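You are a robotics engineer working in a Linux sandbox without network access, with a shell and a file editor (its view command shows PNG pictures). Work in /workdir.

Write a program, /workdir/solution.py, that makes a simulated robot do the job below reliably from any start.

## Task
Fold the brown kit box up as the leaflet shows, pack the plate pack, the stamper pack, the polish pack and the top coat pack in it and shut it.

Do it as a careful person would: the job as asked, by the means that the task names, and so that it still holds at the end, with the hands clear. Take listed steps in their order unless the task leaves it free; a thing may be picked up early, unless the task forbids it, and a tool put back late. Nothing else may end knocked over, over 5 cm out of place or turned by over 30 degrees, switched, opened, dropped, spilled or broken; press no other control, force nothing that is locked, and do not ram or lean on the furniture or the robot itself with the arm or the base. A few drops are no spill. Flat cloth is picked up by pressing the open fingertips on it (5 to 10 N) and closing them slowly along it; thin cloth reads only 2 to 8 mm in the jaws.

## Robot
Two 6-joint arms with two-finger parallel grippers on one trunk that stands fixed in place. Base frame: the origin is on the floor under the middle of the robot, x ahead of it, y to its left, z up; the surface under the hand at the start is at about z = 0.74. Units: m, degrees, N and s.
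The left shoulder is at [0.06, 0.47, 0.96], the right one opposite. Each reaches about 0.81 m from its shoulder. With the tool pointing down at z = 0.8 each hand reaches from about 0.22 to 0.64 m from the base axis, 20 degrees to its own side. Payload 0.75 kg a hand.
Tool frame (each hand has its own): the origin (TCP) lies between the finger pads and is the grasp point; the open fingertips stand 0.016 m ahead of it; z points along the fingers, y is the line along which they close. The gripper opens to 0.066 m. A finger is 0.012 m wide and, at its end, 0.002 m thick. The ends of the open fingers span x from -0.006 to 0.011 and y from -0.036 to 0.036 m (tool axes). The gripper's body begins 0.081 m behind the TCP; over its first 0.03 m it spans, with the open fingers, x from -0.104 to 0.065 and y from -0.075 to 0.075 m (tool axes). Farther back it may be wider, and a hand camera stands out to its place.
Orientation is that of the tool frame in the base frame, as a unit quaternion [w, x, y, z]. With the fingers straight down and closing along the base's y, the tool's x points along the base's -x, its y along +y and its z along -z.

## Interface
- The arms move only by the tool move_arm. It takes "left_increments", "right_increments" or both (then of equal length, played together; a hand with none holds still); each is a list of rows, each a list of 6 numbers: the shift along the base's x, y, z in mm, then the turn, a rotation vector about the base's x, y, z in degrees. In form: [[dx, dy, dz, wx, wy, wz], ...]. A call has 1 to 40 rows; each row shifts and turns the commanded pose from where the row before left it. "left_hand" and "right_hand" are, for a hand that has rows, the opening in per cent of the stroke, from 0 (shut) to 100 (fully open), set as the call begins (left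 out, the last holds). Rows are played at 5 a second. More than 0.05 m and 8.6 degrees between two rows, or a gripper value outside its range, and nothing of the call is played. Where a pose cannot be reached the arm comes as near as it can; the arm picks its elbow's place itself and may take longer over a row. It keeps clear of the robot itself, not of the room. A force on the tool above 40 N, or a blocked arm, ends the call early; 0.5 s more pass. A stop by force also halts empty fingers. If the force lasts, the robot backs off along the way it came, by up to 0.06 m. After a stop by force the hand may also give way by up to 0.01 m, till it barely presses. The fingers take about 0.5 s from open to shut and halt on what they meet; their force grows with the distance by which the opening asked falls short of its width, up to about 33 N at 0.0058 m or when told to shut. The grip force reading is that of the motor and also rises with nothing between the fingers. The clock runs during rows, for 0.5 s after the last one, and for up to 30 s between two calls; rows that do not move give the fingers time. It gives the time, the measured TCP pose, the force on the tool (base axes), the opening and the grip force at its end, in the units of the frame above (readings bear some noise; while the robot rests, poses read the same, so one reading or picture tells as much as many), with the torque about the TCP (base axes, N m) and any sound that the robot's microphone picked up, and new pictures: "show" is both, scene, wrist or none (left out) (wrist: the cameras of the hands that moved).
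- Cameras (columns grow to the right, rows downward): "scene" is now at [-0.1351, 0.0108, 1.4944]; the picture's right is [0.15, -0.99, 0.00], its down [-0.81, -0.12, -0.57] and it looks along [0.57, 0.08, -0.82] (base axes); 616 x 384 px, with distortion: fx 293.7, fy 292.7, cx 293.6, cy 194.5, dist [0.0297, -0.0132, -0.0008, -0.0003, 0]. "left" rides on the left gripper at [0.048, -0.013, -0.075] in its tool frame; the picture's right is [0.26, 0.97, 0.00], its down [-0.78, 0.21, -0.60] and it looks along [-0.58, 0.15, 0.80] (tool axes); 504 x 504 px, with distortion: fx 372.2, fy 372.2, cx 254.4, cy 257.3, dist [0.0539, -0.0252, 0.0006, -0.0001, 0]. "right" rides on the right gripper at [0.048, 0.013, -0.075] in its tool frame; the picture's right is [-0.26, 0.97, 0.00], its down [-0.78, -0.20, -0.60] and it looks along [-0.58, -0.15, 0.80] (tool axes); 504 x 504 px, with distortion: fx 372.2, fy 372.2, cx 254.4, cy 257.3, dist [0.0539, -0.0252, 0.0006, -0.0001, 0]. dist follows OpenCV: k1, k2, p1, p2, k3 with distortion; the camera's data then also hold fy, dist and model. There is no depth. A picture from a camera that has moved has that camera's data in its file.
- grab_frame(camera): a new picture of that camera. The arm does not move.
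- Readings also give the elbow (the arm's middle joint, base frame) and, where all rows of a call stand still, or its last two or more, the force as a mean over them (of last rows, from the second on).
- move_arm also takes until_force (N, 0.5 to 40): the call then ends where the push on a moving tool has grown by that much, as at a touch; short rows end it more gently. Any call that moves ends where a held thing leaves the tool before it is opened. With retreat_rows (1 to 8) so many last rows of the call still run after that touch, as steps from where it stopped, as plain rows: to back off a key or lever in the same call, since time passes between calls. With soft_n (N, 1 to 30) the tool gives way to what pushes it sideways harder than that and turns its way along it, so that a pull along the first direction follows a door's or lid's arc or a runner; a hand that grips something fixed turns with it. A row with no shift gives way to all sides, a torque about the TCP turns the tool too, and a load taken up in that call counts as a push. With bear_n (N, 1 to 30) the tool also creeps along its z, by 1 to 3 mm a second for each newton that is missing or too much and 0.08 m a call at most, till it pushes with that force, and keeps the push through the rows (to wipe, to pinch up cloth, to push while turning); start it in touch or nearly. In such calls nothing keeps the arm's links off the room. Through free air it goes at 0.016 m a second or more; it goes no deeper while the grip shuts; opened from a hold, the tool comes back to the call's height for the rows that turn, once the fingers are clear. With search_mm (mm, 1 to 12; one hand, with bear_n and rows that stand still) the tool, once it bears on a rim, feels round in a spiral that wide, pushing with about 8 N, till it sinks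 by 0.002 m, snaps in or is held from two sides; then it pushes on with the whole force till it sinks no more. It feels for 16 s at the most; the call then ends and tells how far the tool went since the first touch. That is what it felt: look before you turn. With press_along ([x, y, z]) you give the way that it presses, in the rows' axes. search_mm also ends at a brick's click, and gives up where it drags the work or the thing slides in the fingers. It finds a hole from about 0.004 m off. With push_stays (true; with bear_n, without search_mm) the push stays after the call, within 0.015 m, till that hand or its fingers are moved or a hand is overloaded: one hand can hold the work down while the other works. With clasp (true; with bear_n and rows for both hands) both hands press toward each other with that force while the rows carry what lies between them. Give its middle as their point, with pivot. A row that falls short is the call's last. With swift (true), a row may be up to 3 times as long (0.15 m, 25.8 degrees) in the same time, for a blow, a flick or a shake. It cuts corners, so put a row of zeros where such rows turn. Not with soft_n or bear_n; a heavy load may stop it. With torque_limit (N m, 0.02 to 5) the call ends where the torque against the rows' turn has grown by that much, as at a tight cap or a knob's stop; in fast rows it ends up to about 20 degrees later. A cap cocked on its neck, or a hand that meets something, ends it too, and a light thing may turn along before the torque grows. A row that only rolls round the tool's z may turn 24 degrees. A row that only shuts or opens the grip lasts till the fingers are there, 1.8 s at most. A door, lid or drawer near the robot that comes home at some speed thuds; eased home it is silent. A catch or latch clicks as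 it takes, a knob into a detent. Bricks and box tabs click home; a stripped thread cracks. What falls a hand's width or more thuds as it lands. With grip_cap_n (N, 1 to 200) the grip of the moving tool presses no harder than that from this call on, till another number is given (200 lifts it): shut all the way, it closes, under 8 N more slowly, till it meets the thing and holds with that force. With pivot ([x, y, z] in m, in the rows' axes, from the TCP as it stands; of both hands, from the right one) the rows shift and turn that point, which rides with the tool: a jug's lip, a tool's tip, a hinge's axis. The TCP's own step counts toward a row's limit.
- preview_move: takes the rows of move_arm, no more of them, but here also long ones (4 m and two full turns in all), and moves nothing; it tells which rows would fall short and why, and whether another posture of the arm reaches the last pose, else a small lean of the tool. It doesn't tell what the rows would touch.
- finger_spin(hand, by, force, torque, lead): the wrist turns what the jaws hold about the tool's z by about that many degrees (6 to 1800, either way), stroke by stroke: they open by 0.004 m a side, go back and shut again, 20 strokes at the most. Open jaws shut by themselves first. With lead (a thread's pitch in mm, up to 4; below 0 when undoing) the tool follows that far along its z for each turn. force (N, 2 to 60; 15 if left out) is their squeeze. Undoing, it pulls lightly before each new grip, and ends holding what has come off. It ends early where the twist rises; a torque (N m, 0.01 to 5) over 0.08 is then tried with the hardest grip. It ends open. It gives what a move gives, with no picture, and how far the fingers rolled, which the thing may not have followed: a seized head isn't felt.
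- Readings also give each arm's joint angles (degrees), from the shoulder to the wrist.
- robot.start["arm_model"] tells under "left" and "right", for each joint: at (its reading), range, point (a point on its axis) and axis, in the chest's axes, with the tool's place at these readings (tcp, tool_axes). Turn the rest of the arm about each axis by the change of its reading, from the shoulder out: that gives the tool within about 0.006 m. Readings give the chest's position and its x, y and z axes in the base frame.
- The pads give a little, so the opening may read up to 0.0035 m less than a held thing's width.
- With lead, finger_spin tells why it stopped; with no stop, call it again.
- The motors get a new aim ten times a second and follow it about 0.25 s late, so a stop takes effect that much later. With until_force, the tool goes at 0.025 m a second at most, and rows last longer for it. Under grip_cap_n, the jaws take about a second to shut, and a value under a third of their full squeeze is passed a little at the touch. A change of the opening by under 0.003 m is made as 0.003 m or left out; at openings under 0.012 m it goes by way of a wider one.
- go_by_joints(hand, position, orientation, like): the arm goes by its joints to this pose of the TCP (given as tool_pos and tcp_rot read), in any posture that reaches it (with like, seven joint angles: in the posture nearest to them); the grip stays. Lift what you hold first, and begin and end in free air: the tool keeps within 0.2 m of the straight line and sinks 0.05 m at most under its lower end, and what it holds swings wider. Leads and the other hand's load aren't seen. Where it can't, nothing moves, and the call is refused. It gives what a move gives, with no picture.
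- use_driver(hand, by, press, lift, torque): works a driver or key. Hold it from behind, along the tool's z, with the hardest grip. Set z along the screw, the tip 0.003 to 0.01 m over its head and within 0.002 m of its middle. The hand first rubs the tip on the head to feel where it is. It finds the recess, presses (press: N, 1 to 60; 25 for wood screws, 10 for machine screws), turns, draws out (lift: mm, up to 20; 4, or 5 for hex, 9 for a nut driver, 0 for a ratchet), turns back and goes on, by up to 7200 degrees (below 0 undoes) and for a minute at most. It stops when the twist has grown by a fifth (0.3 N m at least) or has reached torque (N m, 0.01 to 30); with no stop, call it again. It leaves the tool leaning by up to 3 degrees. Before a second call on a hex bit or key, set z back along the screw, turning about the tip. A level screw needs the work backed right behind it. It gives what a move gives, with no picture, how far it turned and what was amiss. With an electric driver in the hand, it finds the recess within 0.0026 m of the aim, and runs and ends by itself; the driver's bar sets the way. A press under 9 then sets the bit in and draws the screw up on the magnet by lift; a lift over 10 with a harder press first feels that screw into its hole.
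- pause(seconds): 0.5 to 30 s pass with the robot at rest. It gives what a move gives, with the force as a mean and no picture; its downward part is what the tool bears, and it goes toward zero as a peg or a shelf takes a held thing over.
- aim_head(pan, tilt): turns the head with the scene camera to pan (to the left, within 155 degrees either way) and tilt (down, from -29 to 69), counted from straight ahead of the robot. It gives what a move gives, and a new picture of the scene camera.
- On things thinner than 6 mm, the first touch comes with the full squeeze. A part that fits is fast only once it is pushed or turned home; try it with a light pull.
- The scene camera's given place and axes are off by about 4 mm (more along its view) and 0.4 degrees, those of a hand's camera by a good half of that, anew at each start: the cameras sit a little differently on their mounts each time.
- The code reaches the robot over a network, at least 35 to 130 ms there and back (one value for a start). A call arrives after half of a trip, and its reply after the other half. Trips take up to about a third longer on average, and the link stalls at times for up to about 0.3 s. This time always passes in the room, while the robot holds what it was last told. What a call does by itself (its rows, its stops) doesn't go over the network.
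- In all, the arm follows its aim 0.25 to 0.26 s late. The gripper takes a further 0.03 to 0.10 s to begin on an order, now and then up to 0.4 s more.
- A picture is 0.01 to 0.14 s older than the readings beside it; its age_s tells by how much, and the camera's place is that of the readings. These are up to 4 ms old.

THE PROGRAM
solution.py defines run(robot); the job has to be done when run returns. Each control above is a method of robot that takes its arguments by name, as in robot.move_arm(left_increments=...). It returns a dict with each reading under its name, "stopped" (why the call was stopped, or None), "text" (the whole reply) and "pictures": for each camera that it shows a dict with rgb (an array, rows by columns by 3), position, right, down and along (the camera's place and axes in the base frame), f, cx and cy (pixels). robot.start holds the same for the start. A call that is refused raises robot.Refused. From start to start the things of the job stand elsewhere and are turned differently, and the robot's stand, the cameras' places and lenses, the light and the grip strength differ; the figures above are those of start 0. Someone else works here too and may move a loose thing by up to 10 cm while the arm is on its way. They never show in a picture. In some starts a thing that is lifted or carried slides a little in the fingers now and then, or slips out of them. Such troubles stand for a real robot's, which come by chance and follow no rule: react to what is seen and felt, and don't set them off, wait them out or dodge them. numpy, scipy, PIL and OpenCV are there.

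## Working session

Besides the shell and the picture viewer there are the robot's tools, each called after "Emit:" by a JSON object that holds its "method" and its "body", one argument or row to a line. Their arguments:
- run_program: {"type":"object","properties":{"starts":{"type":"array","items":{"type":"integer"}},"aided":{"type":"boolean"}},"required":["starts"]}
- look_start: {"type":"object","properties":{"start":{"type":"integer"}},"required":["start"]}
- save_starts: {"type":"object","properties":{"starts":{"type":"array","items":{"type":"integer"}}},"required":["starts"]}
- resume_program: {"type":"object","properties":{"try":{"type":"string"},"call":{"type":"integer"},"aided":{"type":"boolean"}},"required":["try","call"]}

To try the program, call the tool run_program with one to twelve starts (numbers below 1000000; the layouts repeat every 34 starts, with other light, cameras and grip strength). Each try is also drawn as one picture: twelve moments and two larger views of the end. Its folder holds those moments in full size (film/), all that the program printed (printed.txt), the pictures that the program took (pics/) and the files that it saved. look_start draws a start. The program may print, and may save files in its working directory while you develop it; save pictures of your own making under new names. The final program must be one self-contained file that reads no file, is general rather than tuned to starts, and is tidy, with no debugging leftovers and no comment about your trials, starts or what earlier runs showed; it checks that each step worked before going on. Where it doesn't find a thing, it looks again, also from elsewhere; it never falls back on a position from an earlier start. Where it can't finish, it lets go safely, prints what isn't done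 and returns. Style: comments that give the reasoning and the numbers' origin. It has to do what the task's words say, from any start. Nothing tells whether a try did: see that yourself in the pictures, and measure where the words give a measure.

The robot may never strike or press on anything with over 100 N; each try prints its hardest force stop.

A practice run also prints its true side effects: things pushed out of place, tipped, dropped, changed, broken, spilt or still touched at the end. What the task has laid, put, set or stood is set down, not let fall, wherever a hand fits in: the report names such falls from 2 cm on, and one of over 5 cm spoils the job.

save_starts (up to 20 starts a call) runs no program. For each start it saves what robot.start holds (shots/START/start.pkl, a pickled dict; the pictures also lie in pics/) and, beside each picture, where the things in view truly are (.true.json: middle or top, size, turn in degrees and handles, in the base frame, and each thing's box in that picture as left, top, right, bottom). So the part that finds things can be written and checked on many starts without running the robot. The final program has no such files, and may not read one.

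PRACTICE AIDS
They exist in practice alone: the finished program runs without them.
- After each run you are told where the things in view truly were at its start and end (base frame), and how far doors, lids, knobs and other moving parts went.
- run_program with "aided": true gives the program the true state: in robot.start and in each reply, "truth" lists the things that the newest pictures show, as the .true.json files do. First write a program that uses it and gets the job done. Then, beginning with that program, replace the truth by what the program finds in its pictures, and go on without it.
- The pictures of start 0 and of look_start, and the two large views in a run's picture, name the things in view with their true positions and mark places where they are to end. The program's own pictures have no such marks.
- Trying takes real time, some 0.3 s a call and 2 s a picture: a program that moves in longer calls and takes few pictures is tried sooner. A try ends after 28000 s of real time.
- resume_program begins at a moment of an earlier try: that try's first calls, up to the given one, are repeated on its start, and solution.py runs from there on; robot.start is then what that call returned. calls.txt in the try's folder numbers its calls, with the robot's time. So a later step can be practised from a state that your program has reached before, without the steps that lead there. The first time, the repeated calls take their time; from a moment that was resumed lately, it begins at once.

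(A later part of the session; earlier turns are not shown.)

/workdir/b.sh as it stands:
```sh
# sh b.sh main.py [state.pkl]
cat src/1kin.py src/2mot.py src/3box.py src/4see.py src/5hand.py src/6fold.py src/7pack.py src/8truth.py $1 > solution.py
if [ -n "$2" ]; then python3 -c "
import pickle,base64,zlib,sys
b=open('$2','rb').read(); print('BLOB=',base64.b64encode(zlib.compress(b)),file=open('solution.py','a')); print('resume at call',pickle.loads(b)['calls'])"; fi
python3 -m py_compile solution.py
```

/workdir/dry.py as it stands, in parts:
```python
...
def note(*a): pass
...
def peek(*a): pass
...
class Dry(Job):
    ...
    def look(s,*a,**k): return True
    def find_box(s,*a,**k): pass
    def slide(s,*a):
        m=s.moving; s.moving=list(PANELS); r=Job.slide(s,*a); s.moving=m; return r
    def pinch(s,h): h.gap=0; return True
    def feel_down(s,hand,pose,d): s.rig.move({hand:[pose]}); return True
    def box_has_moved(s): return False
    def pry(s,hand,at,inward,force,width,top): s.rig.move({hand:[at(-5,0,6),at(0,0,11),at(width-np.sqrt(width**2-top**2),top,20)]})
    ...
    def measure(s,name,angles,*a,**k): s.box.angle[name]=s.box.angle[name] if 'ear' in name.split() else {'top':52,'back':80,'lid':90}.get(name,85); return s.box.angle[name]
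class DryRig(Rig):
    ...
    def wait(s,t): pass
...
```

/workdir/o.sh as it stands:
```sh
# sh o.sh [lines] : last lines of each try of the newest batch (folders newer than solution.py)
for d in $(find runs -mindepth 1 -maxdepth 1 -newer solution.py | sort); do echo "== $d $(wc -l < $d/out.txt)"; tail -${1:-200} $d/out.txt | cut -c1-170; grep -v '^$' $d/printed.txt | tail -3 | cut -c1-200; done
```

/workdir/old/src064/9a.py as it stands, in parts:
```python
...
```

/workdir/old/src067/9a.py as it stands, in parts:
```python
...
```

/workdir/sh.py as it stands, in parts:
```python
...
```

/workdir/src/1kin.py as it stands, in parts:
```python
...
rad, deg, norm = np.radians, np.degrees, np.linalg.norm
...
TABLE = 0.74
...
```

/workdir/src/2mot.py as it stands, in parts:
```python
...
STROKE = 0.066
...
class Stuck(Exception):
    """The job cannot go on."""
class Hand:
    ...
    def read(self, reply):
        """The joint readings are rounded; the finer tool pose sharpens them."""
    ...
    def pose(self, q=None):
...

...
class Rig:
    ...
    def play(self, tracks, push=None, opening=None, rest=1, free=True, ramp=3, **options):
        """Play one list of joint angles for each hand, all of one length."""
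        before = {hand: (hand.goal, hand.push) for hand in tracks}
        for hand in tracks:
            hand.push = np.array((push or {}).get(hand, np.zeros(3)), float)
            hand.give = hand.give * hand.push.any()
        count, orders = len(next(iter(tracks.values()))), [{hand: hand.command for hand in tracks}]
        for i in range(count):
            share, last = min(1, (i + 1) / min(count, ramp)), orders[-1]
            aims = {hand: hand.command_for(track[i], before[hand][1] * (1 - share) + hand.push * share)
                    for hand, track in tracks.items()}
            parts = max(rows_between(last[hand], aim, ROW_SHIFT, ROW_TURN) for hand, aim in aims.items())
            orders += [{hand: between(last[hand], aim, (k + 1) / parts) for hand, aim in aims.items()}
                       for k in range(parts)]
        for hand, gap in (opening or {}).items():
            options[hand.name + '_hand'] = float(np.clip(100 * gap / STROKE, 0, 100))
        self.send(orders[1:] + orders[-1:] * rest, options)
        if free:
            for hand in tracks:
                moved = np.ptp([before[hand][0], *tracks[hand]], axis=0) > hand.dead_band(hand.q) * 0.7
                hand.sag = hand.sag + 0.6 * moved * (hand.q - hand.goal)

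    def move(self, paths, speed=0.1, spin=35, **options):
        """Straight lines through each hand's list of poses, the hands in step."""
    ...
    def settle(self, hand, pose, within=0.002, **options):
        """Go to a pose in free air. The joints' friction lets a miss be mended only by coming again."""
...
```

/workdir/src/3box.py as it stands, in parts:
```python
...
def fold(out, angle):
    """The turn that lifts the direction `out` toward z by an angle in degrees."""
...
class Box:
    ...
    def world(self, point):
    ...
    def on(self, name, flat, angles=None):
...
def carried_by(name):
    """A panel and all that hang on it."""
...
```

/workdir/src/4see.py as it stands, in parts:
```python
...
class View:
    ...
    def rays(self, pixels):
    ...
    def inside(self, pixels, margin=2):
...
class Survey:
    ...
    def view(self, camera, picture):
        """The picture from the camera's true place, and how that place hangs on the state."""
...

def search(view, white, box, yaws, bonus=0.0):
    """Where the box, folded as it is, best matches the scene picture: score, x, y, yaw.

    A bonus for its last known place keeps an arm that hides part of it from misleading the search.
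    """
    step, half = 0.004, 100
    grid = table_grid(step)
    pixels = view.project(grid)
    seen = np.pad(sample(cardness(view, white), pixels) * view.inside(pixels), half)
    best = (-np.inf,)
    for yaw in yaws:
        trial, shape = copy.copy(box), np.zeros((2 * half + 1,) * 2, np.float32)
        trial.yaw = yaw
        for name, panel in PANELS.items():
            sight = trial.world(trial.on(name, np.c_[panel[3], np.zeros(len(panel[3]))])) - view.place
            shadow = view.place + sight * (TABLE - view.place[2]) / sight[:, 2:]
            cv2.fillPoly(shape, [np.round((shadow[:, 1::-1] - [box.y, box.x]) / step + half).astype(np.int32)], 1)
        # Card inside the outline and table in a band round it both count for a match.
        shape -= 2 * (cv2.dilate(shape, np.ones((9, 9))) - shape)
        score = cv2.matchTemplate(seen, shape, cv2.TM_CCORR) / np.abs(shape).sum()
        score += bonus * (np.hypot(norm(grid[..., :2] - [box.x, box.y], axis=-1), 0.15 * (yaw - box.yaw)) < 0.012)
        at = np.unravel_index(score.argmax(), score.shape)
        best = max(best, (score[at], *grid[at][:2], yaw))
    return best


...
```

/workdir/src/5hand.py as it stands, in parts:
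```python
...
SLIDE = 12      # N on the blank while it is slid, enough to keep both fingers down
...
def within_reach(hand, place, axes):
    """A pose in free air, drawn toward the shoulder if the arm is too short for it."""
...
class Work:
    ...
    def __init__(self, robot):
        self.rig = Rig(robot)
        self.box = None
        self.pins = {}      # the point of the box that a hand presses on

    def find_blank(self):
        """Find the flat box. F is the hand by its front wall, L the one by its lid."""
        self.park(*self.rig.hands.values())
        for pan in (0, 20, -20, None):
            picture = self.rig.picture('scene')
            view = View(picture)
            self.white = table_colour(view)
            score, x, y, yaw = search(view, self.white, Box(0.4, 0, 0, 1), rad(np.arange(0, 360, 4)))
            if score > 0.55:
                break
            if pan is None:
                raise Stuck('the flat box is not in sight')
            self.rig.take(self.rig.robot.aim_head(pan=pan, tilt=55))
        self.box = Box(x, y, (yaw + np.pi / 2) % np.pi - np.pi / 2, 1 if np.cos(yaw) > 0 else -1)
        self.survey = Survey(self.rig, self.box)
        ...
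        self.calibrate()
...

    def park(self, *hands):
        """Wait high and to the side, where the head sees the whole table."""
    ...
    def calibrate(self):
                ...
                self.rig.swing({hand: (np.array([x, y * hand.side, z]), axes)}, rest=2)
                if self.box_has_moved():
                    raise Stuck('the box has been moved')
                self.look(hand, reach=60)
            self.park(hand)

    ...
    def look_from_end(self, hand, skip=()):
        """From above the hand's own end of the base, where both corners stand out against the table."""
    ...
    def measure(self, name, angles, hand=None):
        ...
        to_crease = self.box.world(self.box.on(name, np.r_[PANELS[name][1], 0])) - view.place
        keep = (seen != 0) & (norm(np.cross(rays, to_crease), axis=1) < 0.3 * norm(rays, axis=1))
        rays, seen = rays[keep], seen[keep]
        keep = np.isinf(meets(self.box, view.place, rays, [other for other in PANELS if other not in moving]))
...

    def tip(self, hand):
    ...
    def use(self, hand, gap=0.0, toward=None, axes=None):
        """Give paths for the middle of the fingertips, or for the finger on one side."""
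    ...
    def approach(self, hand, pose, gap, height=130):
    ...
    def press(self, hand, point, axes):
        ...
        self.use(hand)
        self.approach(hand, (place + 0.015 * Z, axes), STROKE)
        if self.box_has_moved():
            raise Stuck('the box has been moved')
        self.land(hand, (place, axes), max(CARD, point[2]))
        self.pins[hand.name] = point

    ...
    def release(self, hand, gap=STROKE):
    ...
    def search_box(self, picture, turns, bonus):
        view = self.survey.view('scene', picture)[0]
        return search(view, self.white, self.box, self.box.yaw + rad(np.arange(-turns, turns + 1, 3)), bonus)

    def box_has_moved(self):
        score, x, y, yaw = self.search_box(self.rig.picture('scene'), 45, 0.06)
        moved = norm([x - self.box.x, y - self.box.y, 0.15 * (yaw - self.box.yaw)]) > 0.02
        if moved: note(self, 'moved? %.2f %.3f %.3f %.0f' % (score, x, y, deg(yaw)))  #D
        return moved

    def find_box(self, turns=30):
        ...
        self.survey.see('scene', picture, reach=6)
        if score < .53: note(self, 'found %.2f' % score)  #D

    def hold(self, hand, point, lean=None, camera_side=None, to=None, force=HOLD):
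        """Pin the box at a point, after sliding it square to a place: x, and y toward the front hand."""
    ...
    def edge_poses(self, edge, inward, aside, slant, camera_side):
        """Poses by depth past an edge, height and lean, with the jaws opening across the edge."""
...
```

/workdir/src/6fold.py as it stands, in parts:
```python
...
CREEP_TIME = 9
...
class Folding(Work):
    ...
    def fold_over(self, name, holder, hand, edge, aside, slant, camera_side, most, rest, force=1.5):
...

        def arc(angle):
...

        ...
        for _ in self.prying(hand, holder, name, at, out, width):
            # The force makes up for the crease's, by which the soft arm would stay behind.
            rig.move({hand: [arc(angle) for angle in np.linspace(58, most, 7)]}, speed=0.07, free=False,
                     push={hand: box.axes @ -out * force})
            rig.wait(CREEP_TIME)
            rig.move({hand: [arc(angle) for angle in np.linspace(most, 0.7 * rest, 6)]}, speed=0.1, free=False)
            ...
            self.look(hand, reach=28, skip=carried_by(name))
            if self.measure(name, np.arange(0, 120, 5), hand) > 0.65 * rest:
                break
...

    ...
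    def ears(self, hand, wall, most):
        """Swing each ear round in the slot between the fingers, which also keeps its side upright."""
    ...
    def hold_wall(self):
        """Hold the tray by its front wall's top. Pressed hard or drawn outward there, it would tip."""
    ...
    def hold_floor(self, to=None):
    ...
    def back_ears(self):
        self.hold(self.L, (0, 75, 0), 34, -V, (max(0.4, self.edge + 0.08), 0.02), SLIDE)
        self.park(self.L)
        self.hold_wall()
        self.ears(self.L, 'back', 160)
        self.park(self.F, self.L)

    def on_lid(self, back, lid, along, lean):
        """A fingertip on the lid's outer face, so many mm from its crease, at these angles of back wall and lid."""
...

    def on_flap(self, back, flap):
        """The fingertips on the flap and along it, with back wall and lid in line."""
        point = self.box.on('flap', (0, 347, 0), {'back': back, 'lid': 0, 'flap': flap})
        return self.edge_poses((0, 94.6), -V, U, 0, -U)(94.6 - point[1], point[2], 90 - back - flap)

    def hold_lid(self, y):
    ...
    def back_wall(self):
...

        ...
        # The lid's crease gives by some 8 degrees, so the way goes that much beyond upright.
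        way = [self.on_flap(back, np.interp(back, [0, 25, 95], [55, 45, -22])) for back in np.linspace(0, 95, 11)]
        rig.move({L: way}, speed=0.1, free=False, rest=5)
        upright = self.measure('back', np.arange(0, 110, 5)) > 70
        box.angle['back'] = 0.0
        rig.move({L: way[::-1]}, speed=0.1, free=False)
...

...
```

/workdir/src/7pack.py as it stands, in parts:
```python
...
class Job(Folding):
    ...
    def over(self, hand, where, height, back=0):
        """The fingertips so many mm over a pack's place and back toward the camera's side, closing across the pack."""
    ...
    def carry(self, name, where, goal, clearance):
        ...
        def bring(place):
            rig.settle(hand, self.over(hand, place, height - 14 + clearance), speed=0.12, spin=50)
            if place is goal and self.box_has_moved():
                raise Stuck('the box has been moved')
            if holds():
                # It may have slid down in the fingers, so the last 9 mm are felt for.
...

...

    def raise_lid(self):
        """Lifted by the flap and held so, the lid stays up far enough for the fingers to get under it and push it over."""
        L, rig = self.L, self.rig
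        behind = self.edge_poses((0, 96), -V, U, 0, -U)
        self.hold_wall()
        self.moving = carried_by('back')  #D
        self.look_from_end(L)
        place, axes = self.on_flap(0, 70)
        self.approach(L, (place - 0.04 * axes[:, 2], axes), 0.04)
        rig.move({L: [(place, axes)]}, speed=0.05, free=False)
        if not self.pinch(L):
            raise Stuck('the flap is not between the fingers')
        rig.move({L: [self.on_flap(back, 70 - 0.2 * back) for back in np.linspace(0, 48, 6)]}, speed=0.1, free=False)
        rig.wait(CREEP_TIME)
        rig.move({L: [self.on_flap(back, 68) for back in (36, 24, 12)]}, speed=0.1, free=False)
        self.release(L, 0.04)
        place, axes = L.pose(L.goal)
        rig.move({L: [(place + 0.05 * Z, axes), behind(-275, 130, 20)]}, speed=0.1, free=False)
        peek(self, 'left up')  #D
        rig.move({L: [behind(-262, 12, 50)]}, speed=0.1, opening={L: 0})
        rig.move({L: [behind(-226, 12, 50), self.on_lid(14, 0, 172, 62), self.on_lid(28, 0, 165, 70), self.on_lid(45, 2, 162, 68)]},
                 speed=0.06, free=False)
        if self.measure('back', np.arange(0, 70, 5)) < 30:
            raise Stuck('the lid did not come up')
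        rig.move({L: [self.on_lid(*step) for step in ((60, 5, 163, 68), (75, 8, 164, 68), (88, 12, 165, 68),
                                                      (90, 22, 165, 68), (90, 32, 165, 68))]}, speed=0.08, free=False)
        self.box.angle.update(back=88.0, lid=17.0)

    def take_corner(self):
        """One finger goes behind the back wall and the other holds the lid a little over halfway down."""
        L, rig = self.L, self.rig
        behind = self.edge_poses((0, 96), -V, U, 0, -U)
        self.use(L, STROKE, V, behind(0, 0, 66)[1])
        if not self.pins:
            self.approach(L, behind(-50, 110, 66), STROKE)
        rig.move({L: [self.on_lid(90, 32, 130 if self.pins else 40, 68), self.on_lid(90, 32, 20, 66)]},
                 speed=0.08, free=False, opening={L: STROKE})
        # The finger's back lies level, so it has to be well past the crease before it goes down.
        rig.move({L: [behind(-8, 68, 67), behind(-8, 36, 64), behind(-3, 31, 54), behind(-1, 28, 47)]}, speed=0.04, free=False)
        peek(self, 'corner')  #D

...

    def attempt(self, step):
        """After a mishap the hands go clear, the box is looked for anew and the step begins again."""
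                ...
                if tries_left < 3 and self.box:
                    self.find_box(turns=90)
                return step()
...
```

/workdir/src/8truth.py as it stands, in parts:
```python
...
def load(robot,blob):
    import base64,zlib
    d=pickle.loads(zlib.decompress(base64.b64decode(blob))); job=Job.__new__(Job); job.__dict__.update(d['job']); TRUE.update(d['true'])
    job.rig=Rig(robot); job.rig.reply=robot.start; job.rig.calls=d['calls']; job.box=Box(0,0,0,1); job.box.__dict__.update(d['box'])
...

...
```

```bash
cd /workdir && cp -r src old/src069
python3 - <<'E'
import re
def sub(f,a,b,n=1):
    s=open(f).read(); assert s.count(a)>=1,(f,a); assert n==0 or s.count(a)==n,(f,a,s.count(a)); open(f,'w').write(s.replace(a,b))
f='src/2mot.py'
sub(f,"""            for hand in tracks:
                moved =""","""            for hand in tracks:
                if hand.pose()[0][2] - hand.pose(hand.goal)[0][2] > 0.012:
                    hand.goal = hand.q.copy()
                    raise Stuck('something is in the way of the %s hand' % hand.name)
                moved =""")
f='src/4see.py'
sub(f,"def search(view, white, box, yaws, bonus=0.0):","def search(view, white, box, yaws, edge=0.0, bonus=0.0):")
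sub(f,"""    A bonus for its last known place keeps an arm that hides part of it from misleading the search.
""","""    The floor this side of the table's `edge` is as brown as the card, and is left out. A bonus
    for the box's last known place keeps an arm that hides part of it from misleading the search.
""")
sub(f,"* view.inside(pixels), half)","* view.inside(pixels) * (grid[..., 0] > edge), half)")
f='src/5hand.py'
sub(f,"""        keep = (seen != 0) & (norm(np.cross(rays, to_crease), axis=1) < 0.3 * norm(rays, axis=1))
""","""        over_table = view.place[0] + rays[:, 0] * (view.place[2] - TABLE) / np.maximum(-rays[:, 2], 1e-6) > self.edge
        keep = (seen != 0) & over_table & (norm(np.cross(rays, to_crease), axis=1) < 0.3 * norm(rays, axis=1))
""")
sub(f,"self.box.yaw + rad(np.arange(-turns, turns + 1, 3)), bonus)","self.box.yaw + rad(np.arange(-turns, turns + 1, 3)), self.edge, bonus)")
sub(f,"""        self.box = None
""","""        self.box = None
        self.edge = 0.0     # x of the table's near edge
""")
sub(f,"""        self.approach(hand, (place + 0.015 * Z, axes), STROKE)
        if self.box_has_moved():
            raise Stuck('the box has been moved')
""","""        self.approach(hand, within_reach(hand, np.r_[place[:2], TABLE + 0.075], axes), STROKE)
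        self.expect_box()
        self.rig.settle(hand, (place + 0.015 * Z, axes), speed=0.15)
        self.expect_box()
""")
sub(f,"""                if self.box_has_moved():
                    raise Stuck('the box has been moved')
                self.look(hand, reach=60)""","""                self.expect_box()
                self.look(hand, reach=60)""")
sub(f,"""    def box_has_moved(self):
        score, x, y, yaw = self.search_box(self.rig.picture('scene'), 45, 0.06)
        moved = norm([x - self.box.x, y - self.box.y, 0.15 * (yaw - self.box.yaw)]) > 0.02
        if moved: note(self, 'moved? %.2f %.3f %.3f %.0f' % (score, x, y, deg(yaw)))  #D
        return moved
""","""    def expect_box(self):
        score, x, y, yaw = self.search_box(self.rig.picture('scene'), 39, 0.06)
        if norm([x - self.box.x, y - self.box.y, 0.15 * (yaw - self.box.yaw)]) > 0.02:
            note(self, 'moved? %.2f %.3f %.3f %.0f' % (score, x, y, deg(yaw)))  #D
            raise Stuck('the box has been moved')
""")
sub(f,"if score < .53:","if score < .5:")
f='src/6fold.py'
sub(f,"""            # The force makes up for the crease's, by which the soft arm would stay behind.
            rig.move({hand: [arc(angle) for angle in np.linspace(58, most, 7)]}, speed=0.07, free=False,
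                     push={hand: box.axes @ -out * force})
""","""            # A push square to the panel makes up for the crease's, by which the soft arm would stay behind.
            for angles in np.split(np.linspace(58, most, 9), 3):
                rig.move({hand: [arc(angle) for angle in angles]}, speed=0.07, free=False, rest=0,
                         push={hand: box.axes @ fold(out, angles[-1]) @ Z * force})
""")
sub(f,"> 0.65 * rest:","> 0.85 * rest:")
sub(f,"""        self.hold(self.L, (0, 75, 0), 34, -V, (max(0.4, self.edge + 0.08), 0.02), SLIDE)
        self.park(self.L)
        self.hold_wall()""","""        self.park(self.L)
        self.hold_floor((max(0.4, self.edge + 0.08), 0.02))
        self.hold_wall()""")
sub(f,'''    def on_flap(self, back, flap):
        """The fingertips on the flap and along it, with back wall and lid in line."""
        point = self.box.on('flap', (0, 347, 0), {'back': back, 'lid': 0, 'flap': flap})
        return self.edge_poses((0, 94.6), -V, U, 0, -U)(94.6 - point[1], point[2], 90 - back - flap)
''','''    def on_flap(self, back, lid, flap):
        """The fingertips on the flap and along it, at these angles of the three creases."""
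        point = self.box.on('flap', (0, 347, 0), {'back': back, 'lid': lid, 'flap': flap})
        return self.edge_poses((0, 94.6), -V, U, 0, -U)(94.6 - point[1], point[2], 90 - back - lid - flap)
''')
sub(f,"self.on_flap(back, np.interp(","self.on_flap(back, 0, np.interp(")
f='src/7pack.py'
sub(f,"""            if place is goal and self.box_has_moved():
                raise Stuck('the box has been moved')
""","""            if place is goal:
                self.expect_box()
""")
s=open(f).read(); a=s.index('    def raise_lid'); b=s.index('    def attempt')
s=s[:a]+'''    def raise_lid(self):
        """Crease the lid by its flap, so that it stays up far enough for the fingers to get under it and push it over."""
        L, box, rig = self.L, self.box, self.rig
        behind = self.edge_poses((0, 96), -V, U, 0, -U)
        self.hold_wall()
        self.moving = carried_by('back')  #D
        self.look_from_end(L)
        if box.angle['lid'] < 12:
            place, axes = self.on_flap(0, box.angle['lid'], 70)
            self.approach(L, (place - 0.04 * axes[:, 2], axes), 0.04)
            rig.move({L: [(place, axes)]}, speed=0.05, free=False)
            if not self.pinch(L):
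                raise Stuck('the flap is not between the fingers')
            # A push toward the crease keeps the back wall on the table.
            for lids in ((10, 20, 30), (40, 50, 58)):
                rig.move({L: [self.on_flap(0, lid, 70 - 0.2 * lid) for lid in lids]}, speed=0.1, free=False,
                         push={L: box.axes @ fold(V, lids[1]) @ -V})
            peek(self, 'creased')  #D
            rig.wait(CREEP_TIME)
            rig.move({L: [self.on_flap(0, lid, 68) for lid in (46, 34, 22)]}, speed=0.1, free=False)
            self.release(L, 0.04)
            place, axes = L.pose(L.goal)
            rig.move({L: [(place + 0.05 * Z, axes)]}, speed=0.1, free=False)
        self.approach(L, behind(-280, 150, 20), 0, height=150)
        if self.measure('lid', np.arange(0, 50, 4)) < 8:
            raise Stuck('the lid does not stay up')
        lid = box.angle['lid']
        rig.move({L: [behind(-262, 14, 50)]}, speed=0.1)
        rig.move({L: [self.on_lid(0, 4, 168, 52), self.on_lid(0, lid, 168, 60), self.on_lid(15, 22, 166, 68),
                      self.on_lid(30, 22, 165, 68), self.on_lid(45, 22, 165, 68)]}, speed=0.06, free=False)
        box.angle['lid'] = 22.0
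        if self.measure('back', np.arange(0, 70, 5)) < 25:
            box.angle.update(back=0.0, lid=0.0)
            raise Stuck('the lid did not come up')
        rig.move({L: [self.on_lid(back, lid, 165, 68) for back, lid in ((60, 23), (75, 25), (87, 28), (90, 34))]},
                 speed=0.08, free=False)
        box.angle.update(back=88.0, lid=25.0)

    def take_corner(self):
        """One finger goes behind the back wall and the other holds the lid about two thirds down."""
        L, rig = self.L, self.rig
        behind = self.edge_poses((0, 96), -V, U, 0, -U)
        self.use(L, STROKE, V, behind(0, 0, 66)[1])
        if not self.pins:
            self.approach(L, behind(-50, 110, 66), STROKE)
        rig.move({L: [self.on_lid(90, 34, 130 if self.pins else 40, 68), self.on_lid(90, 34, 20, 66)]},
                 speed=0.08, free=False, opening={L: STROKE})
        # The finger goes down well clear of the wall, on which it would stick.
        rig.move({L: [behind(-11, 68, 67), behind(-11, 36, 64), behind(-10, 29, 54), behind(-9, 25, 45)]}, speed=0.04, free=False)
        rig.move({L: [behind(-2, 25, 45)]}, speed=0.02, free=False, push={L: -Z})
        peek(self, 'corner %s' % self.tip(L))  #D

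    def tuck_flap(self):
        """One finger takes the lid down by its end, the other bends the flap in past the front wall."""
        F, L, box, rig = self.F, self.L, self.box, self.rig
        at = self.edge_poses((0, 0), V, U, 0, -U)

        def go(v, z, lean, gap, force=0.0, down=0.0):
            """By the upper fingertip's place; gives how far that stays above it. The pushes make up for the arms' give."""
            middle = np.array([v, z]) - gap / 2 * np.array([np.cos(rad(lean)), np.sin(rad(lean))])
            rig.move({F: [at(*middle, lean)], L: [L.pose(L.goal)]}, speed=0.04, free=False, opening={F: (gap - 2) / 1000},
                     push={F: box.axes @ V * force - down * Z, L: box.axes @ V * -0.7 * force - Z})
            if z in (113, 100, 79, 66, 53): peek(self, 'at %d %d %s' % (v, z, self.tip(F)[1:] - middle))  #D
            return self.tip(F)[2] - middle[1]

        if self.pins.pop(F.name, None):
            rig.move({F: [(box.world(point), F.pose(F.goal)[1]) for point in ((0, -100, 66), (0, -150, 80))]}, speed=0.06, free=False)
        self.use(F)
        self.approach(F, at(-56, 178, 12), STROKE, height=178)
        go(-22, 152, 12, 66)
        go(-34, 133, 12, 66)
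        go(-46, 113, 12, 66)
        go(-52, 112, 19, 42, 0.3)
        go(-42, 100, 28, 40, 1.5)
        go(-45, 79, 30, 40, 1.5, 1)
        # The lower finger stays on the flap till its edge is deep inside. On the wall top, it would stop the lid 22 mm higher.
        if go(-48, 66, 12, 39, 1.0, 2.5) > 12:
            raise Stuck('the flap does not go in')
        go(-47, 62, 5, 66, down=2.5)
        go(-45, 53, 5, 66, down=2.5)
        box.angle.update(lid=90.0, flap=88.0)
        rig.wait(CREEP_TIME)
        rig.move({F: [at(-78, 70, 5)], L: [(L.pose(L.goal)[0] + box.axes @ V * 0.015 + 0.01 * Z, L.pose(L.goal)[1])]},
                 speed=0.04, free=False)
        self.park(F, L)

    def lid_angle(self):
        """The lid's angle with which the box's outline matches the scene picture best, wherever it stands."""
        picture, scores = self.rig.picture('scene'), {}
        for self.box.angle['lid'] in (90.0, 78.0, 66.0, 54.0):
            scores[self.box.angle['lid']] = self.search_box(picture, 9, 0.0)[0]
        self.box.angle['lid'] = max(scores, key=scores.get)
        note(self, 'lid ' + str(np.array(list(scores.values())) * 100))  #D
        return self.box.angle['lid']

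    def shut(self):
        if self.box.angle['back'] < 60:
            self.raise_lid()
        self.take_corner()
        self.box.angle['lid'] = 60.0
        self.tuck_flap()
        self.rig.wait(10)
        if self.lid_angle() < 75:
            raise Stuck('the lid sprang open again')

'''+s[b:]
s=s.replace("self.find_box(turns=90)","self.find_box(turns=39)")
open(f,'w').write(s)
E
sed -i 's/def box_has_moved(s): return False/def expect_box(s): pass\n    def lid_angle(s): return 90/; s/{.top.:52,.back.:80,.lid.:90}/{"top":52,"back":80,"lid":20}/' dry.py; python3 t5.py | sed 's/.*back_ears/back_ears/'
```

```text
    held [   0.    -172.886    0.921]
back_ears) F:top=1(bear/hold) F:inner=1(press/pin) F:front=0(bear/hold) F:far front ear=8(press/pin) F:near front ear=8(press/pin) | back_wall: F:top=10(press/pin) F:inner=10(press/pin) | near_wing: hands=33(prying/fold_over) | mid: F:top=10(press/pin) F:inner=10(press/pin) | shut: table=5(raise_lid/shut) F:front=0(press/pin) F:top=1(bear/hold) F:inner=1(press/pin) F:far front ear=8(bear/hold) F:near front ear=8(press/pin)
    held [  -0.    -172.886    0.921]
back_ears) F:top=1(bear/hold) F:inner=1(press/pin) F:front=0(bear/hold) F:far front ear=8(press/pin) F:near front ear=8(press/pin) | back_wall: F:top=10(press/pin) F:inner=10(press/pin) | near_wing: hands=33(prying/fold_over) | mid: F:top=10(press/pin) F:inner=10(press/pin) | shut: table=5(raise_lid/shut) F:front=0(press/pin) F:top=1(bear/hold) F:inner=1(press/pin) F:far front ear=8(press/pin) F:near front ear=8(press/pin)
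```

```bash
cd /workdir && python3 - <<'E'
def sub(f,a,b,n=1):
    s=open(f).read(); assert s.count(a)==n,(f,a,s.count(a)); open(f,'w').write(s.replace(a,b))
f='src/7pack.py'
sub(f,"behind(-262, 14, 50)","behind(-262, 20, 48)")
sub(f,"self.on_lid(0, 4, 168, 52)","self.on_lid(0, 6, 168, 50)")
sub(f,"""        self.hold_wall()
        self.moving = carried_by('back')  #D
""","""        self.measure('lid', np.arange(0, 50, 4))
        self.hold_wall()
        self.moving = carried_by('back')  #D
""")
sub(f,"box.angle.update(back=0.0, lid=0.0)","box.angle['back'] = 0.0")
E
sh b.sh src/9a.py runs/069_start27/pack_all.pkl
```

```text
resume at call 889
```

Emit:
{"method": "resume_program", "body": {
  "try": "069_start27",
  "call": 889,
  "aided": true
}}

```text
start 27: the program ran to its end; ended at 1523 s after 101 calls; force stops 1, the hardest at 42 N; side effects: none; picture: runs/070_start27/film.png
truly, at the start (base frame, m): brown kit box middle [0.419, -0.076, 0.741], turned 18.0 degrees; plate pack middle [0.388, -0.429, 0.749], turned 0.0 degrees; brown kit box inside top [0.419, -0.075, 0.742], turned 18.0 degrees; stamper pack middle [0.31, -0.332, 0.753], turned -95.0 degrees; polish pack middle [0.429, 0.353, 0.753], turned 62.0 degrees; top coat pack middle [0.625, 0.379, 0.753], turned 61.0 degrees; brown kit box left side middle [0.308, -0.112, 0.741], turned to 0.0 degrees (shut 90.0, open 0.0); brown kit box left front ear middle [0.346, -0.228, 0.741], turned to -0.0 degrees (shut 90.0, open 0.0); brown kit box front wall middle [0.457, -0.191, 0.741], turned to -0.0 degrees (shut 90.0, open 0.0); brown kit box left back ear middle [0.271, 0.002, 0.741], turned to 0.0 degrees (shut 90.0, open 0.0); brown kit box wall top middle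 [0.466, -0.218, 0.741], turned to -0.0 degrees (shut 90.0, open 0.0); brown kit box inner wall middle [0.474, -0.244, 0.741], turned to -0.0 degrees (shut 90.0, open 0.0); brown kit box left lid wing middle [0.241, 0.12, 0.741], turned to 0.0 degrees (shut 90.0, open 0.0); brown kit box back wall middle [0.382, 0.039, 0.741], turned to -0.0 degrees (shut 90.0, open 0.0); brown kit box lid middle [0.346, 0.15, 0.741], turned to -0.0 degrees (shut 90.0, open 0.0); brown kit box right side middle [0.531, -0.04, 0.741], turned to -0.0 degrees (shut 90.0, open 0.0)
truly, at the end (base frame, m): brown kit box middle [0.354, -0.005, 0.741], turned -2.0 degrees; plate pack middle [0.355, -0.043, 0.751], turned -2.0 degrees; brown kit box inside top [0.354, -0.004, 0.742], turned -2.0 degrees; stamper pack middle [0.305, 0.032, 0.755], turned -92.0 degrees; polish pack middle [0.401, 0.026, 0.755], turned -93.0 degrees; top coat pack middle [0.356, 0.029, 0.755], turned -93.0 degrees; brown kit box lid flap middle [0.365, 0.275, 0.891], turned to 64.9 degrees (shut 90.0, open 0.0); brown kit box left lid wing middle [0.277, 0.203, 0.83], turned to 95.6 degrees (shut 90.0, open 0.0); brown kit box lid middle [0.362, 0.21, 0.811], turned to 25.5 degrees (shut 90.0, open 0.0); brown kit box right lid wing middle [0.446, 0.197, 0.83], turned to 99.8 degrees (shut 90.0, open 0.0)
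truly, parts that move: brown kit box left side turns from 90 (shut) to 0 (open) degrees: 0 at the start, -0.3 to 146.2 on the way, 91.5 at the end; brown kit box left front ear turns from 90 (shut) to 0 (open) degrees: -0 at the start, -19.7 to 147.9 on the way, 90 at the end; brown kit box front wall turns from 90 (shut) to 0 (open) degrees: -0 at the start, -0 to 90.6 on the way, 89.5 at the end; brown kit box left back ear turns from 90 (shut) to 0 (open) degrees: 0 at the start, -19.7 to 157.1 on the way, 93.7 at the end; brown kit box wall top turns from 90 (shut) to 0 (open) degrees: -0 at the start, -0.1 to 101 on the way, 88.8 at the end; brown kit box inner wall turns from 90 (shut) to 0 (open) degrees: -0 at the start, -0 to 106 on the way, 90.4 at the end; brown kit box left lid wing turns from 90 (shut) to 0 (open) degrees: 0 at the start, 0 to 160 on the way, 95.6 at the end; brown kit box back wall turns from 90 (shut) to 0 (open) degrees: -0 at the start, -1.3 to 74.8 on the way, 13.9 at the end
```

```bash
cd /workdir && cut -c1-150 runs/070_start27/out.txt | head -30; ls runs/070_start27/pics | grep png | tr '\n' ' '
```

```text
890 measured lid front=90? top=90/89? inner=90/90? lid=1/3 flap=70/65 fs=90/91? ffe=90? fbe=90/92? fw=91/100 ns=90/91? nfe=90? nbe=90/93? nw=91/96 | 3
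911 creased lid=1/59 flap=70/55 | 364 -5 -0 / 346 4 -1
919 measured lid lid=22/21 flap=70/65 | 364 -4 -0 / 346 4 -1
    922 fit scene 563 0.8 strain 5.5
922 measured back back=33/0? lid=22/40 | 363 -3 -0 / 346 4 -1
    925 stopped in row 9 (left hand): the force on the tool passed its limit at 42 N (the readings are from after the stop); the commanded pose is now
STUCK the arm fell short (stopped in row 9 (left hand): the force on the tool passed its limit at 42 N (the readings are from after the stop); the com
928 stuck back=88/61 lid=25/57 fw=91/102? nbe=90/97 | 363 -3 -0 / 354 -5 -2
945 corner [-2.2 98.3 22.7] back=88/12 lid=25 fw=91/100 nbe=90/94 | 416 237 -36 / 354 -5 -2
STUCK the right hand cannot reach [0.4 0.2 0.9]
946 stuck lid=60/25
963 corner [-3.1 99.2 22.6] back=88/14 | 423 237 -12 / 354 -5 -2
STUCK the right hand cannot reach [0.4 0.2 0.9]
964 stuck 
981 corner [-1.8 99.6 23.2]  | 424 238 -13 / 354 -5 -2
STUCK the right hand cannot reach [0.4 0.2 0.9]
982 stuck 
Stopped, since the right hand cannot reach [0.4 0.2 0.9]. Not done: shutting the box.
1001_scene.png 1007_scene.png 1008_scene.png 1009_left.png 1010_right.png 1017_scene.png 1025_scene.png 1026_scene.png 1027_left.png 1028_right.png 1035_scene.png 1043_scene.png 1044_scene.png 1045_left.png 1046_right.png 952_scene.png 956_scene.png 958_scene.png 966_left.png 973_scene.png 981_scene.png 984_scene.png 990_scene.png 991_left.png 992_right.png 
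```

```bash
cd /workdir && python3 tr.py 070_start27 919 925 | cut -c1-150; python3 sh.py 070_start27 scene 973,981,984,990,1001,1007 130 90 410 290
```

```text
920 l 371,356,759 g-5,-2,1 F-4,-2,4 o0 r 363,-98,792 g0,2,0 p0,1,-13 F1,-1,15 o66
921 l 364,195,928 g2,-1,1 F-1,2,-6 o0 r 363,-98,792 g0,2,0 p0,1,-13 F0,-1,17 o66
923 l 363,-1,960 g0,1,-30 F-9,17,20 o0 r 364,-106,791 g-2,10,1 p0,1,-13 F-3,-10,24 o65
924 l 382,87,827 g-18,-5,-17 F4,4,19 o64 r 368,-105,792 g-6,9,0 p0,1,-13 F-2,-8,18 o66
925 l 366,103,802 g-2,-2,-38 F1,2,0 o65 r 369,-106,792 g-6,10,0 p0,1,-13 F1,0,2 o66
```

View /workdir/v/a.png

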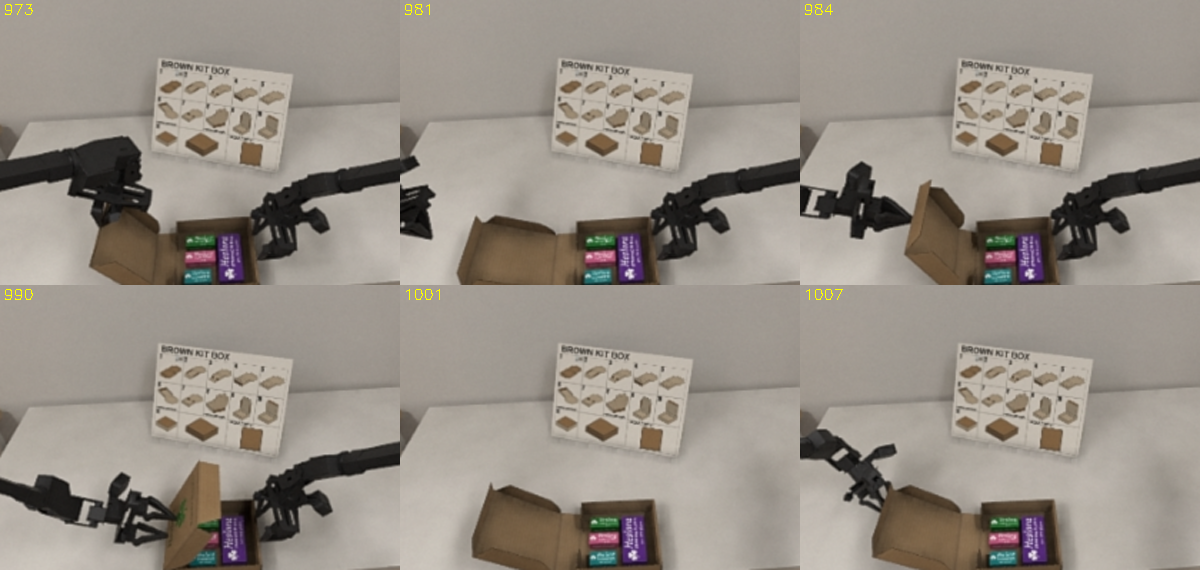

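```bash
cd /workdir
python3 - <<'E'
def sub(f,a,b,n=1):
    s=open(f).read(); assert s.count(a)==n,(f,a,s.count(a)); open(f,'w').write(s.replace(a,b))
f='src/7pack.py'
s=open(f).read(); a=s.index('    def raise_lid'); b=s.index('    def tuck_flap')
s=s[:a]+'''    def crease_lid(self):
        """Bent by its flap, the lid stays up far enough for the fingers to get under it."""
        L, box, rig = self.L, self.box, self.rig
        place, axes = self.on_flap(0, box.angle['lid'], 70)
        self.approach(L, (place - 0.04 * axes[:, 2], axes), 0.04)
        rig.move({L: [(place, axes)]}, speed=0.05, free=False)
        if not self.pinch(L):
            raise Stuck('the flap is not between the fingers')
        # A push toward the crease keeps the back wall on the table.
        for lids in ((10, 20), (30, 40, 48)):
            rig.move({L: [self.on_flap(0, lid, 70 - 0.15 * lid) for lid in lids]}, speed=0.1, free=False,
                     push={L: box.axes @ fold(V, lids[1]) @ -V})
        peek(self, 'creased')  #D
        rig.wait(CREEP_TIME)
        rig.move({L: [self.on_flap(0, lid, 68) for lid in (38, 28, 17)]}, speed=0.1, free=False)
        self.release(L, 0.04)
        rig.move({L: [(L.pose(L.goal)[0] + 0.05 * Z, L.pose(L.goal)[1])]}, speed=0.1, free=False)

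    def raise_lid(self):
        """Shut fingers get under the lid's end, and push the back wall upright."""
        L, box, rig = self.L, self.box, self.rig
        behind = self.edge_poses((0, 96), -V, U, 0, -U)
        self.hold_wall()
        self.moving = carried_by('back')  #D
        self.look_from_end(L)
        if box.angle['lid'] < 12:
            self.crease_lid()
        self.approach(L, behind(-280, 150, 20), 0, height=150)
        if self.measure('lid', np.arange(0, 50, 4)) < 9:
            raise Stuck('the lid does not stay up')
        rig.move({L: [behind(-262, 20, 48)]}, speed=0.1)
        # Until the back wall stands, a lid bent by over 45 degrees would run its wings into the ears.
        # So the fingers slide down it as they push, which leaves its crease the shorter lever.
        rig.move({L: [self.on_lid(*step) for step in ((0, 6, 168, 50), (0, 18, 168, 60), (8, 24, 166, 68), (20, 28, 160, 68),
                                                      (32, 32, 145, 68), (45, 32, 110, 68), (58, 30, 70, 68), (72, 28, 42, 68))]},
                 speed=0.06, free=False)
        box.angle['lid'] = 28.0
        if self.measure('back', np.arange(0, 95, 5)) < 45:
            raise Stuck('the lid did not come up')
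        rig.move({L: [self.on_lid(86, 28, 32, 68)]}, speed=0.04, free=False)

    def take_corner(self):
        """One finger goes behind the back wall and the other holds the lid about two thirds down."""
        L, rig = self.L, self.rig
        behind = self.edge_poses((0, 96), -V, U, 0, -U)
        self.use(L, STROKE, V, behind(0, 0, 66)[1])
        if not self.pins:
            self.approach(L, behind(-40, 70, 66), STROKE)
        # The finger goes down well clear of the wall, on which it would stick.
        rig.move({L: [behind(-11, 46, 67), behind(-11, 36, 64), behind(-10, 29, 54), behind(-9, 25, 45)]},
                 speed=0.04, free=False, opening={L: STROKE})
        rig.move({L: [behind(-2, 25, 45)]}, speed=0.02, free=False, push={L: -Z})
        peek(self, 'corner %s' % self.tip(L))  #D

'''+s[b:]
a=s.index('    def lid_angle'); b=s.index('    def attempt')
s=s[:a]+'''    def shut(self):
        box = self.box
        # Left alone, the lid lies open, has fallen forward against its crease's spring, or is shut.
        self.shapes = [{'back': back, 'lid': lid} for back, lid in ((0, 2), (0, 18), (14, 25), (86, 50), (86, 65), (89, 90))]
        self.find_box()
        if box.angle['lid'] < 75:
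            if box.angle['back'] < 60:
                self.raise_lid()
            self.take_corner()
            self.tuck_flap()
            self.rig.wait(10)
            self.find_box()
        if box.angle['lid'] < 75:
            raise Stuck('the lid sprang open again')

'''+s[b:]
s=s.replace("        box.angle.update(lid=90.0, flap=88.0)\n","")
open(f,'w').write(s)
f='src/5hand.py'
sub(f,"""        picture = self.rig.picture('scene')
        score, *place = self.search_box(picture, turns, 0.0)
        if score < 0.4:
            raise Stuck('the box is not in sight')
        self.box.x, self.box.y, self.box.yaw = place
""","""        \"\"\"Search the whole table for the box, in each of the shapes that it may have.\"\"\"
        picture, matches = self.rig.picture('scene'), []
        for shape in self.shapes:
            self.box.angle.update(shape)
            matches.append(self.search_box(picture, turns, 0.0))
        score, *place = max(matches)
        if score < 0.4:
            raise Stuck('the box is not in sight')
        self.box.angle.update(self.shapes[matches.index(max(matches))])
        self.box.x, self.box.y, self.box.yaw = place
        if len(matches) > 1: note(self, 'shapes %s' % (np.array(matches)[:, 0] * 100).round())  #D
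""")
sub(f,"""        self.box = None
""","""        self.box = None
        self.shapes = [{}]  # the sets of crease angles between which a picture has to decide
""")
f='src/8truth.py'
sub(f,"job=Job.__new__(Job); ","job=Job.__new__(Job); job.shapes=[{}]; ")
E
python3 - <<'E'
s=open('/workdir/dry.py').read()
s=s.replace("def find_box(s,*a,**k): pass","def find_box(s,*a,**k):\n        if s.box.angle['back']>50: s.box.angle['lid']=90")
open('/workdir/dry.py','w').write(s)
E
python3 t5.py | sed 's/.*shut:/shut:/'; sh b.sh src/9a.py runs/069_start27/pack_all.pkl
```

```text
    held [   0.    -172.886    0.921]
shut: table=15(raise_lid/shut) F:front=0(press/pin) F:top=1(bear/hold) F:inner=1(press/pin) F:far front ear=8(bear/hold) F:near front ear=8(press/pin)
    held [  -0.    -172.886    0.921]
shut: table=15(raise_lid/shut) F:front=0(press/pin) F:top=1(bear/hold) F:inner=1(press/pin) F:far front ear=8(press/pin) F:near front ear=8(press/pin)
resume at call 889
```

Emit:
{"method": "resume_program", "body": {
  "try": "069_start27",
  "call": 889,
  "aided": true
}}

```text
start 27: the program ran to its end; ended at 1485 s after 64 calls; force stops 0; side effects: none; picture: runs/071_start27/film.png
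truly, at the start (base frame, m): brown kit box middle [0.419, -0.076, 0.741], turned 18.0 degrees; plate pack middle [0.388, -0.429, 0.749], turned 0.0 degrees; brown kit box inside top [0.419, -0.075, 0.742], turned 18.0 degrees; stamper pack middle [0.31, -0.332, 0.753], turned -95.0 degrees; polish pack middle [0.429, 0.353, 0.753], turned 62.0 degrees; top coat pack middle [0.625, 0.379, 0.753], turned 61.0 degrees; brown kit box left side middle [0.308, -0.112, 0.741], turned to 0.0 degrees (shut 90.0, open 0.0); brown kit box left front ear middle [0.346, -0.228, 0.741], turned to -0.0 degrees (shut 90.0, open 0.0); brown kit box front wall middle [0.457, -0.191, 0.741], turned to -0.0 degrees (shut 90.0, open 0.0); brown kit box left back ear middle [0.271, 0.002, 0.741], turned to 0.0 degrees (shut 90.0, open 0.0); brown kit box wall top middle [0.466, -0.218, 0.741], turned to -0.0 degrees (shut 90.0, open 0.0); brown kit box inner wall middle [0.474, -0.244, 0.741], turned to -0.0 degrees (shut 90.0, open 0.0); brown kit box left lid wing middle [0.241, 0.12, 0.741], turned to 0.0 degrees (shut 90.0, open 0.0); brown kit box back wall middle [0.382, 0.039, 0.741], turned to -0.0 degrees (shut 90.0, open 0.0); brown kit box lid middle [0.346, 0.15, 0.741], turned to -0.0 degrees (shut 90.0, open 0.0); brown kit box right side middle [0.531, -0.04, 0.741], turned to -0.0 degrees (shut 90.0, open 0.0)
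truly, at the end (base frame, m): brown kit box middle [0.354, 0.0, 0.741], turned -3.0 degrees; plate pack middle [0.353, -0.035, 0.751], turned -3.0 degrees; brown kit box inside top [0.354, 0.001, 0.742], turned -3.0 degrees; stamper pack middle [0.306, 0.043, 0.755], turned -92.0 degrees; polish pack middle [0.4, 0.033, 0.755], turned -93.0 degrees; top coat pack middle [0.356, 0.036, 0.755], turned -93.0 degrees
truly, parts that move: brown kit box left side turns from 90 (shut) to 0 (open) degrees: 0 at the start, 0 to 91.4 on the way, 91.4 at the end; brown kit box left front ear turns from 90 (shut) to 0 (open) degrees: -0 at the start, -0 to 90.9 on the way, 89.6 at the end; brown kit box front wall turns from 90 (shut) to 0 (open) degrees: -0 at the start, -0 to 90.6 on the way, 89.5 at the end; brown kit box left back ear turns from 90 (shut) to 0 (open) degrees: 0 at the start, 0 to 98.8 on the way, 89.6 at the end; brown kit box wall top turns from 90 (shut) to 0 (open) degrees: -0 at the start, -0 to 88.8 on the way, 88.8 at the end; brown kit box inner wall turns from 90 (shut) to 0 (open) degrees: -0 at the start, -0 to 90.4 on the way, 90.4 at the end; brown kit box left lid wing turns from 90 (shut) to 0 (open) degrees: 0 at the start, 0 to 95.5 on the way, 95.2 at the end; brown kit box back wall turns from 90 (shut) to 0 (open) degrees: -0 at the start, -0 to 90.5 on the way, 87.8 at the end
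```

```bash
cd /workdir && sh o.sh 40
```

```text
== runs/071_start27 13
890 shapes [67. 61. 48. 41. 47. 61.] front=90? top=90/89? inner=90/90? lid=2/3 flap=70/65 fs=90/91? ffe=90? fbe=90/92? fw=91/100 ns=90/91? nfe=90? nbe=90/93? nw=91/96 | 3
911 creased lid=2/48 flap=70/60 | 364 -5 -0 / 345 1 0
919 measured lid lid=16/16 flap=70/65
    922 fit scene 577 0.79 strain 4.6
922 measured back back=66/63 lid=28/43 | 364 -4 -0 / 345 1 0
926 corner [  4.7 100.   28. ] front=90/91 back=66/90 lid=28/58 | 364 -4 -0 / 355 -6 -2
934 at -46 113 [-0.9 -0.5] front=90 lid=28/66 flap=70/64 | 364 -4 -0 / 354 -7 -2
937 at -42 100 [ 0.3 -0.5] back=66/87 lid=28/77 flap=70/108? fbe=90 nbe=90/91 | 364 -4 -0 / 353 0 -3
939 at -45 79 [-0.4 -2.2] lid=28/84
941 at -48 66 [ 0.9 -2. ] lid=28/89 | 364 -4 -0 / 354 0 -3
944 at -45 53 [-2.2 -2.5] lid=28/94
951 shapes [24. 23. 24. 60. 66. 86.] back=89/88? lid=90/94? | 372 -2 -3 / 354 0 -3
953 1484s SAVE shut  | 371 -4 -2 / 354 0 -3
```

```bash
cd /workdir && python3 - <<'E'
def sub(f,a,b,n=1):
    s=open(f).read(); assert s.count(a)==n,(f,a,s.count(a)); open(f,'w').write(s.replace(a,b))
f='src/7pack.py'
sub(f,"(45, 32, 110, 68), (58, 30, 70, 68), (72, 28, 42, 68))]","(45, 32, 105, 68), (58, 32, 60, 68), (72, 32, 30, 68))]")
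sub(f,"box.angle['lid'] = 28.0","box.angle['lid'] = 38.0")
sub(f,"self.on_lid(86, 28, 32, 68)","self.on_lid(86, 32, 24, 68)")
f='src/4see.py'
sub(f,'best matches the scene picture: score, x, y, yaw.','best matches the scene picture: score, card covered, x, y, yaw.')
sub(f,"""        shape -= 2 * (cv2.dilate(shape, np.ones((9, 9))) - shape)
        score = cv2.matchTemplate(seen, shape, cv2.TM_CCORR) / np.abs(shape).sum()
""","""        banded = shape - 2 * (cv2.dilate(shape, np.ones((9, 9))) - shape)
        score = cv2.matchTemplate(seen, banded, cv2.TM_CCORR) / np.abs(banded).sum()
""")
sub(f,"""        best = max(best, (score[at], *grid[at][:2], yaw))""","""        covered = np.sum(shape * seen[at[0]:at[0] + len(shape), at[1]:at[1] + len(shape)])
        best = max(best, (score[at], covered, *grid[at][:2], yaw))""")
f='src/5hand.py'
sub(f,"score, x, y, yaw = search(view","score, _, x, y, yaw = search(view")
sub(f,"score, x, y, yaw = self.search_box(","score, _, x, y, yaw = self.search_box(")
sub(f,"""        score, *place = max(matches)
""","""        best = np.argmax([match[1] for match in matches])
        score, _, *place = matches[best]
""")
sub(f,"self.shapes[matches.index(max(matches))]","self.shapes[best]")
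sub(f,"(np.array(matches)[:, 0] * 100).round())","(np.array(matches)[:, 1] / 100).round())")
E
sh b.sh src/9a.py
```

```text
(no output)
```

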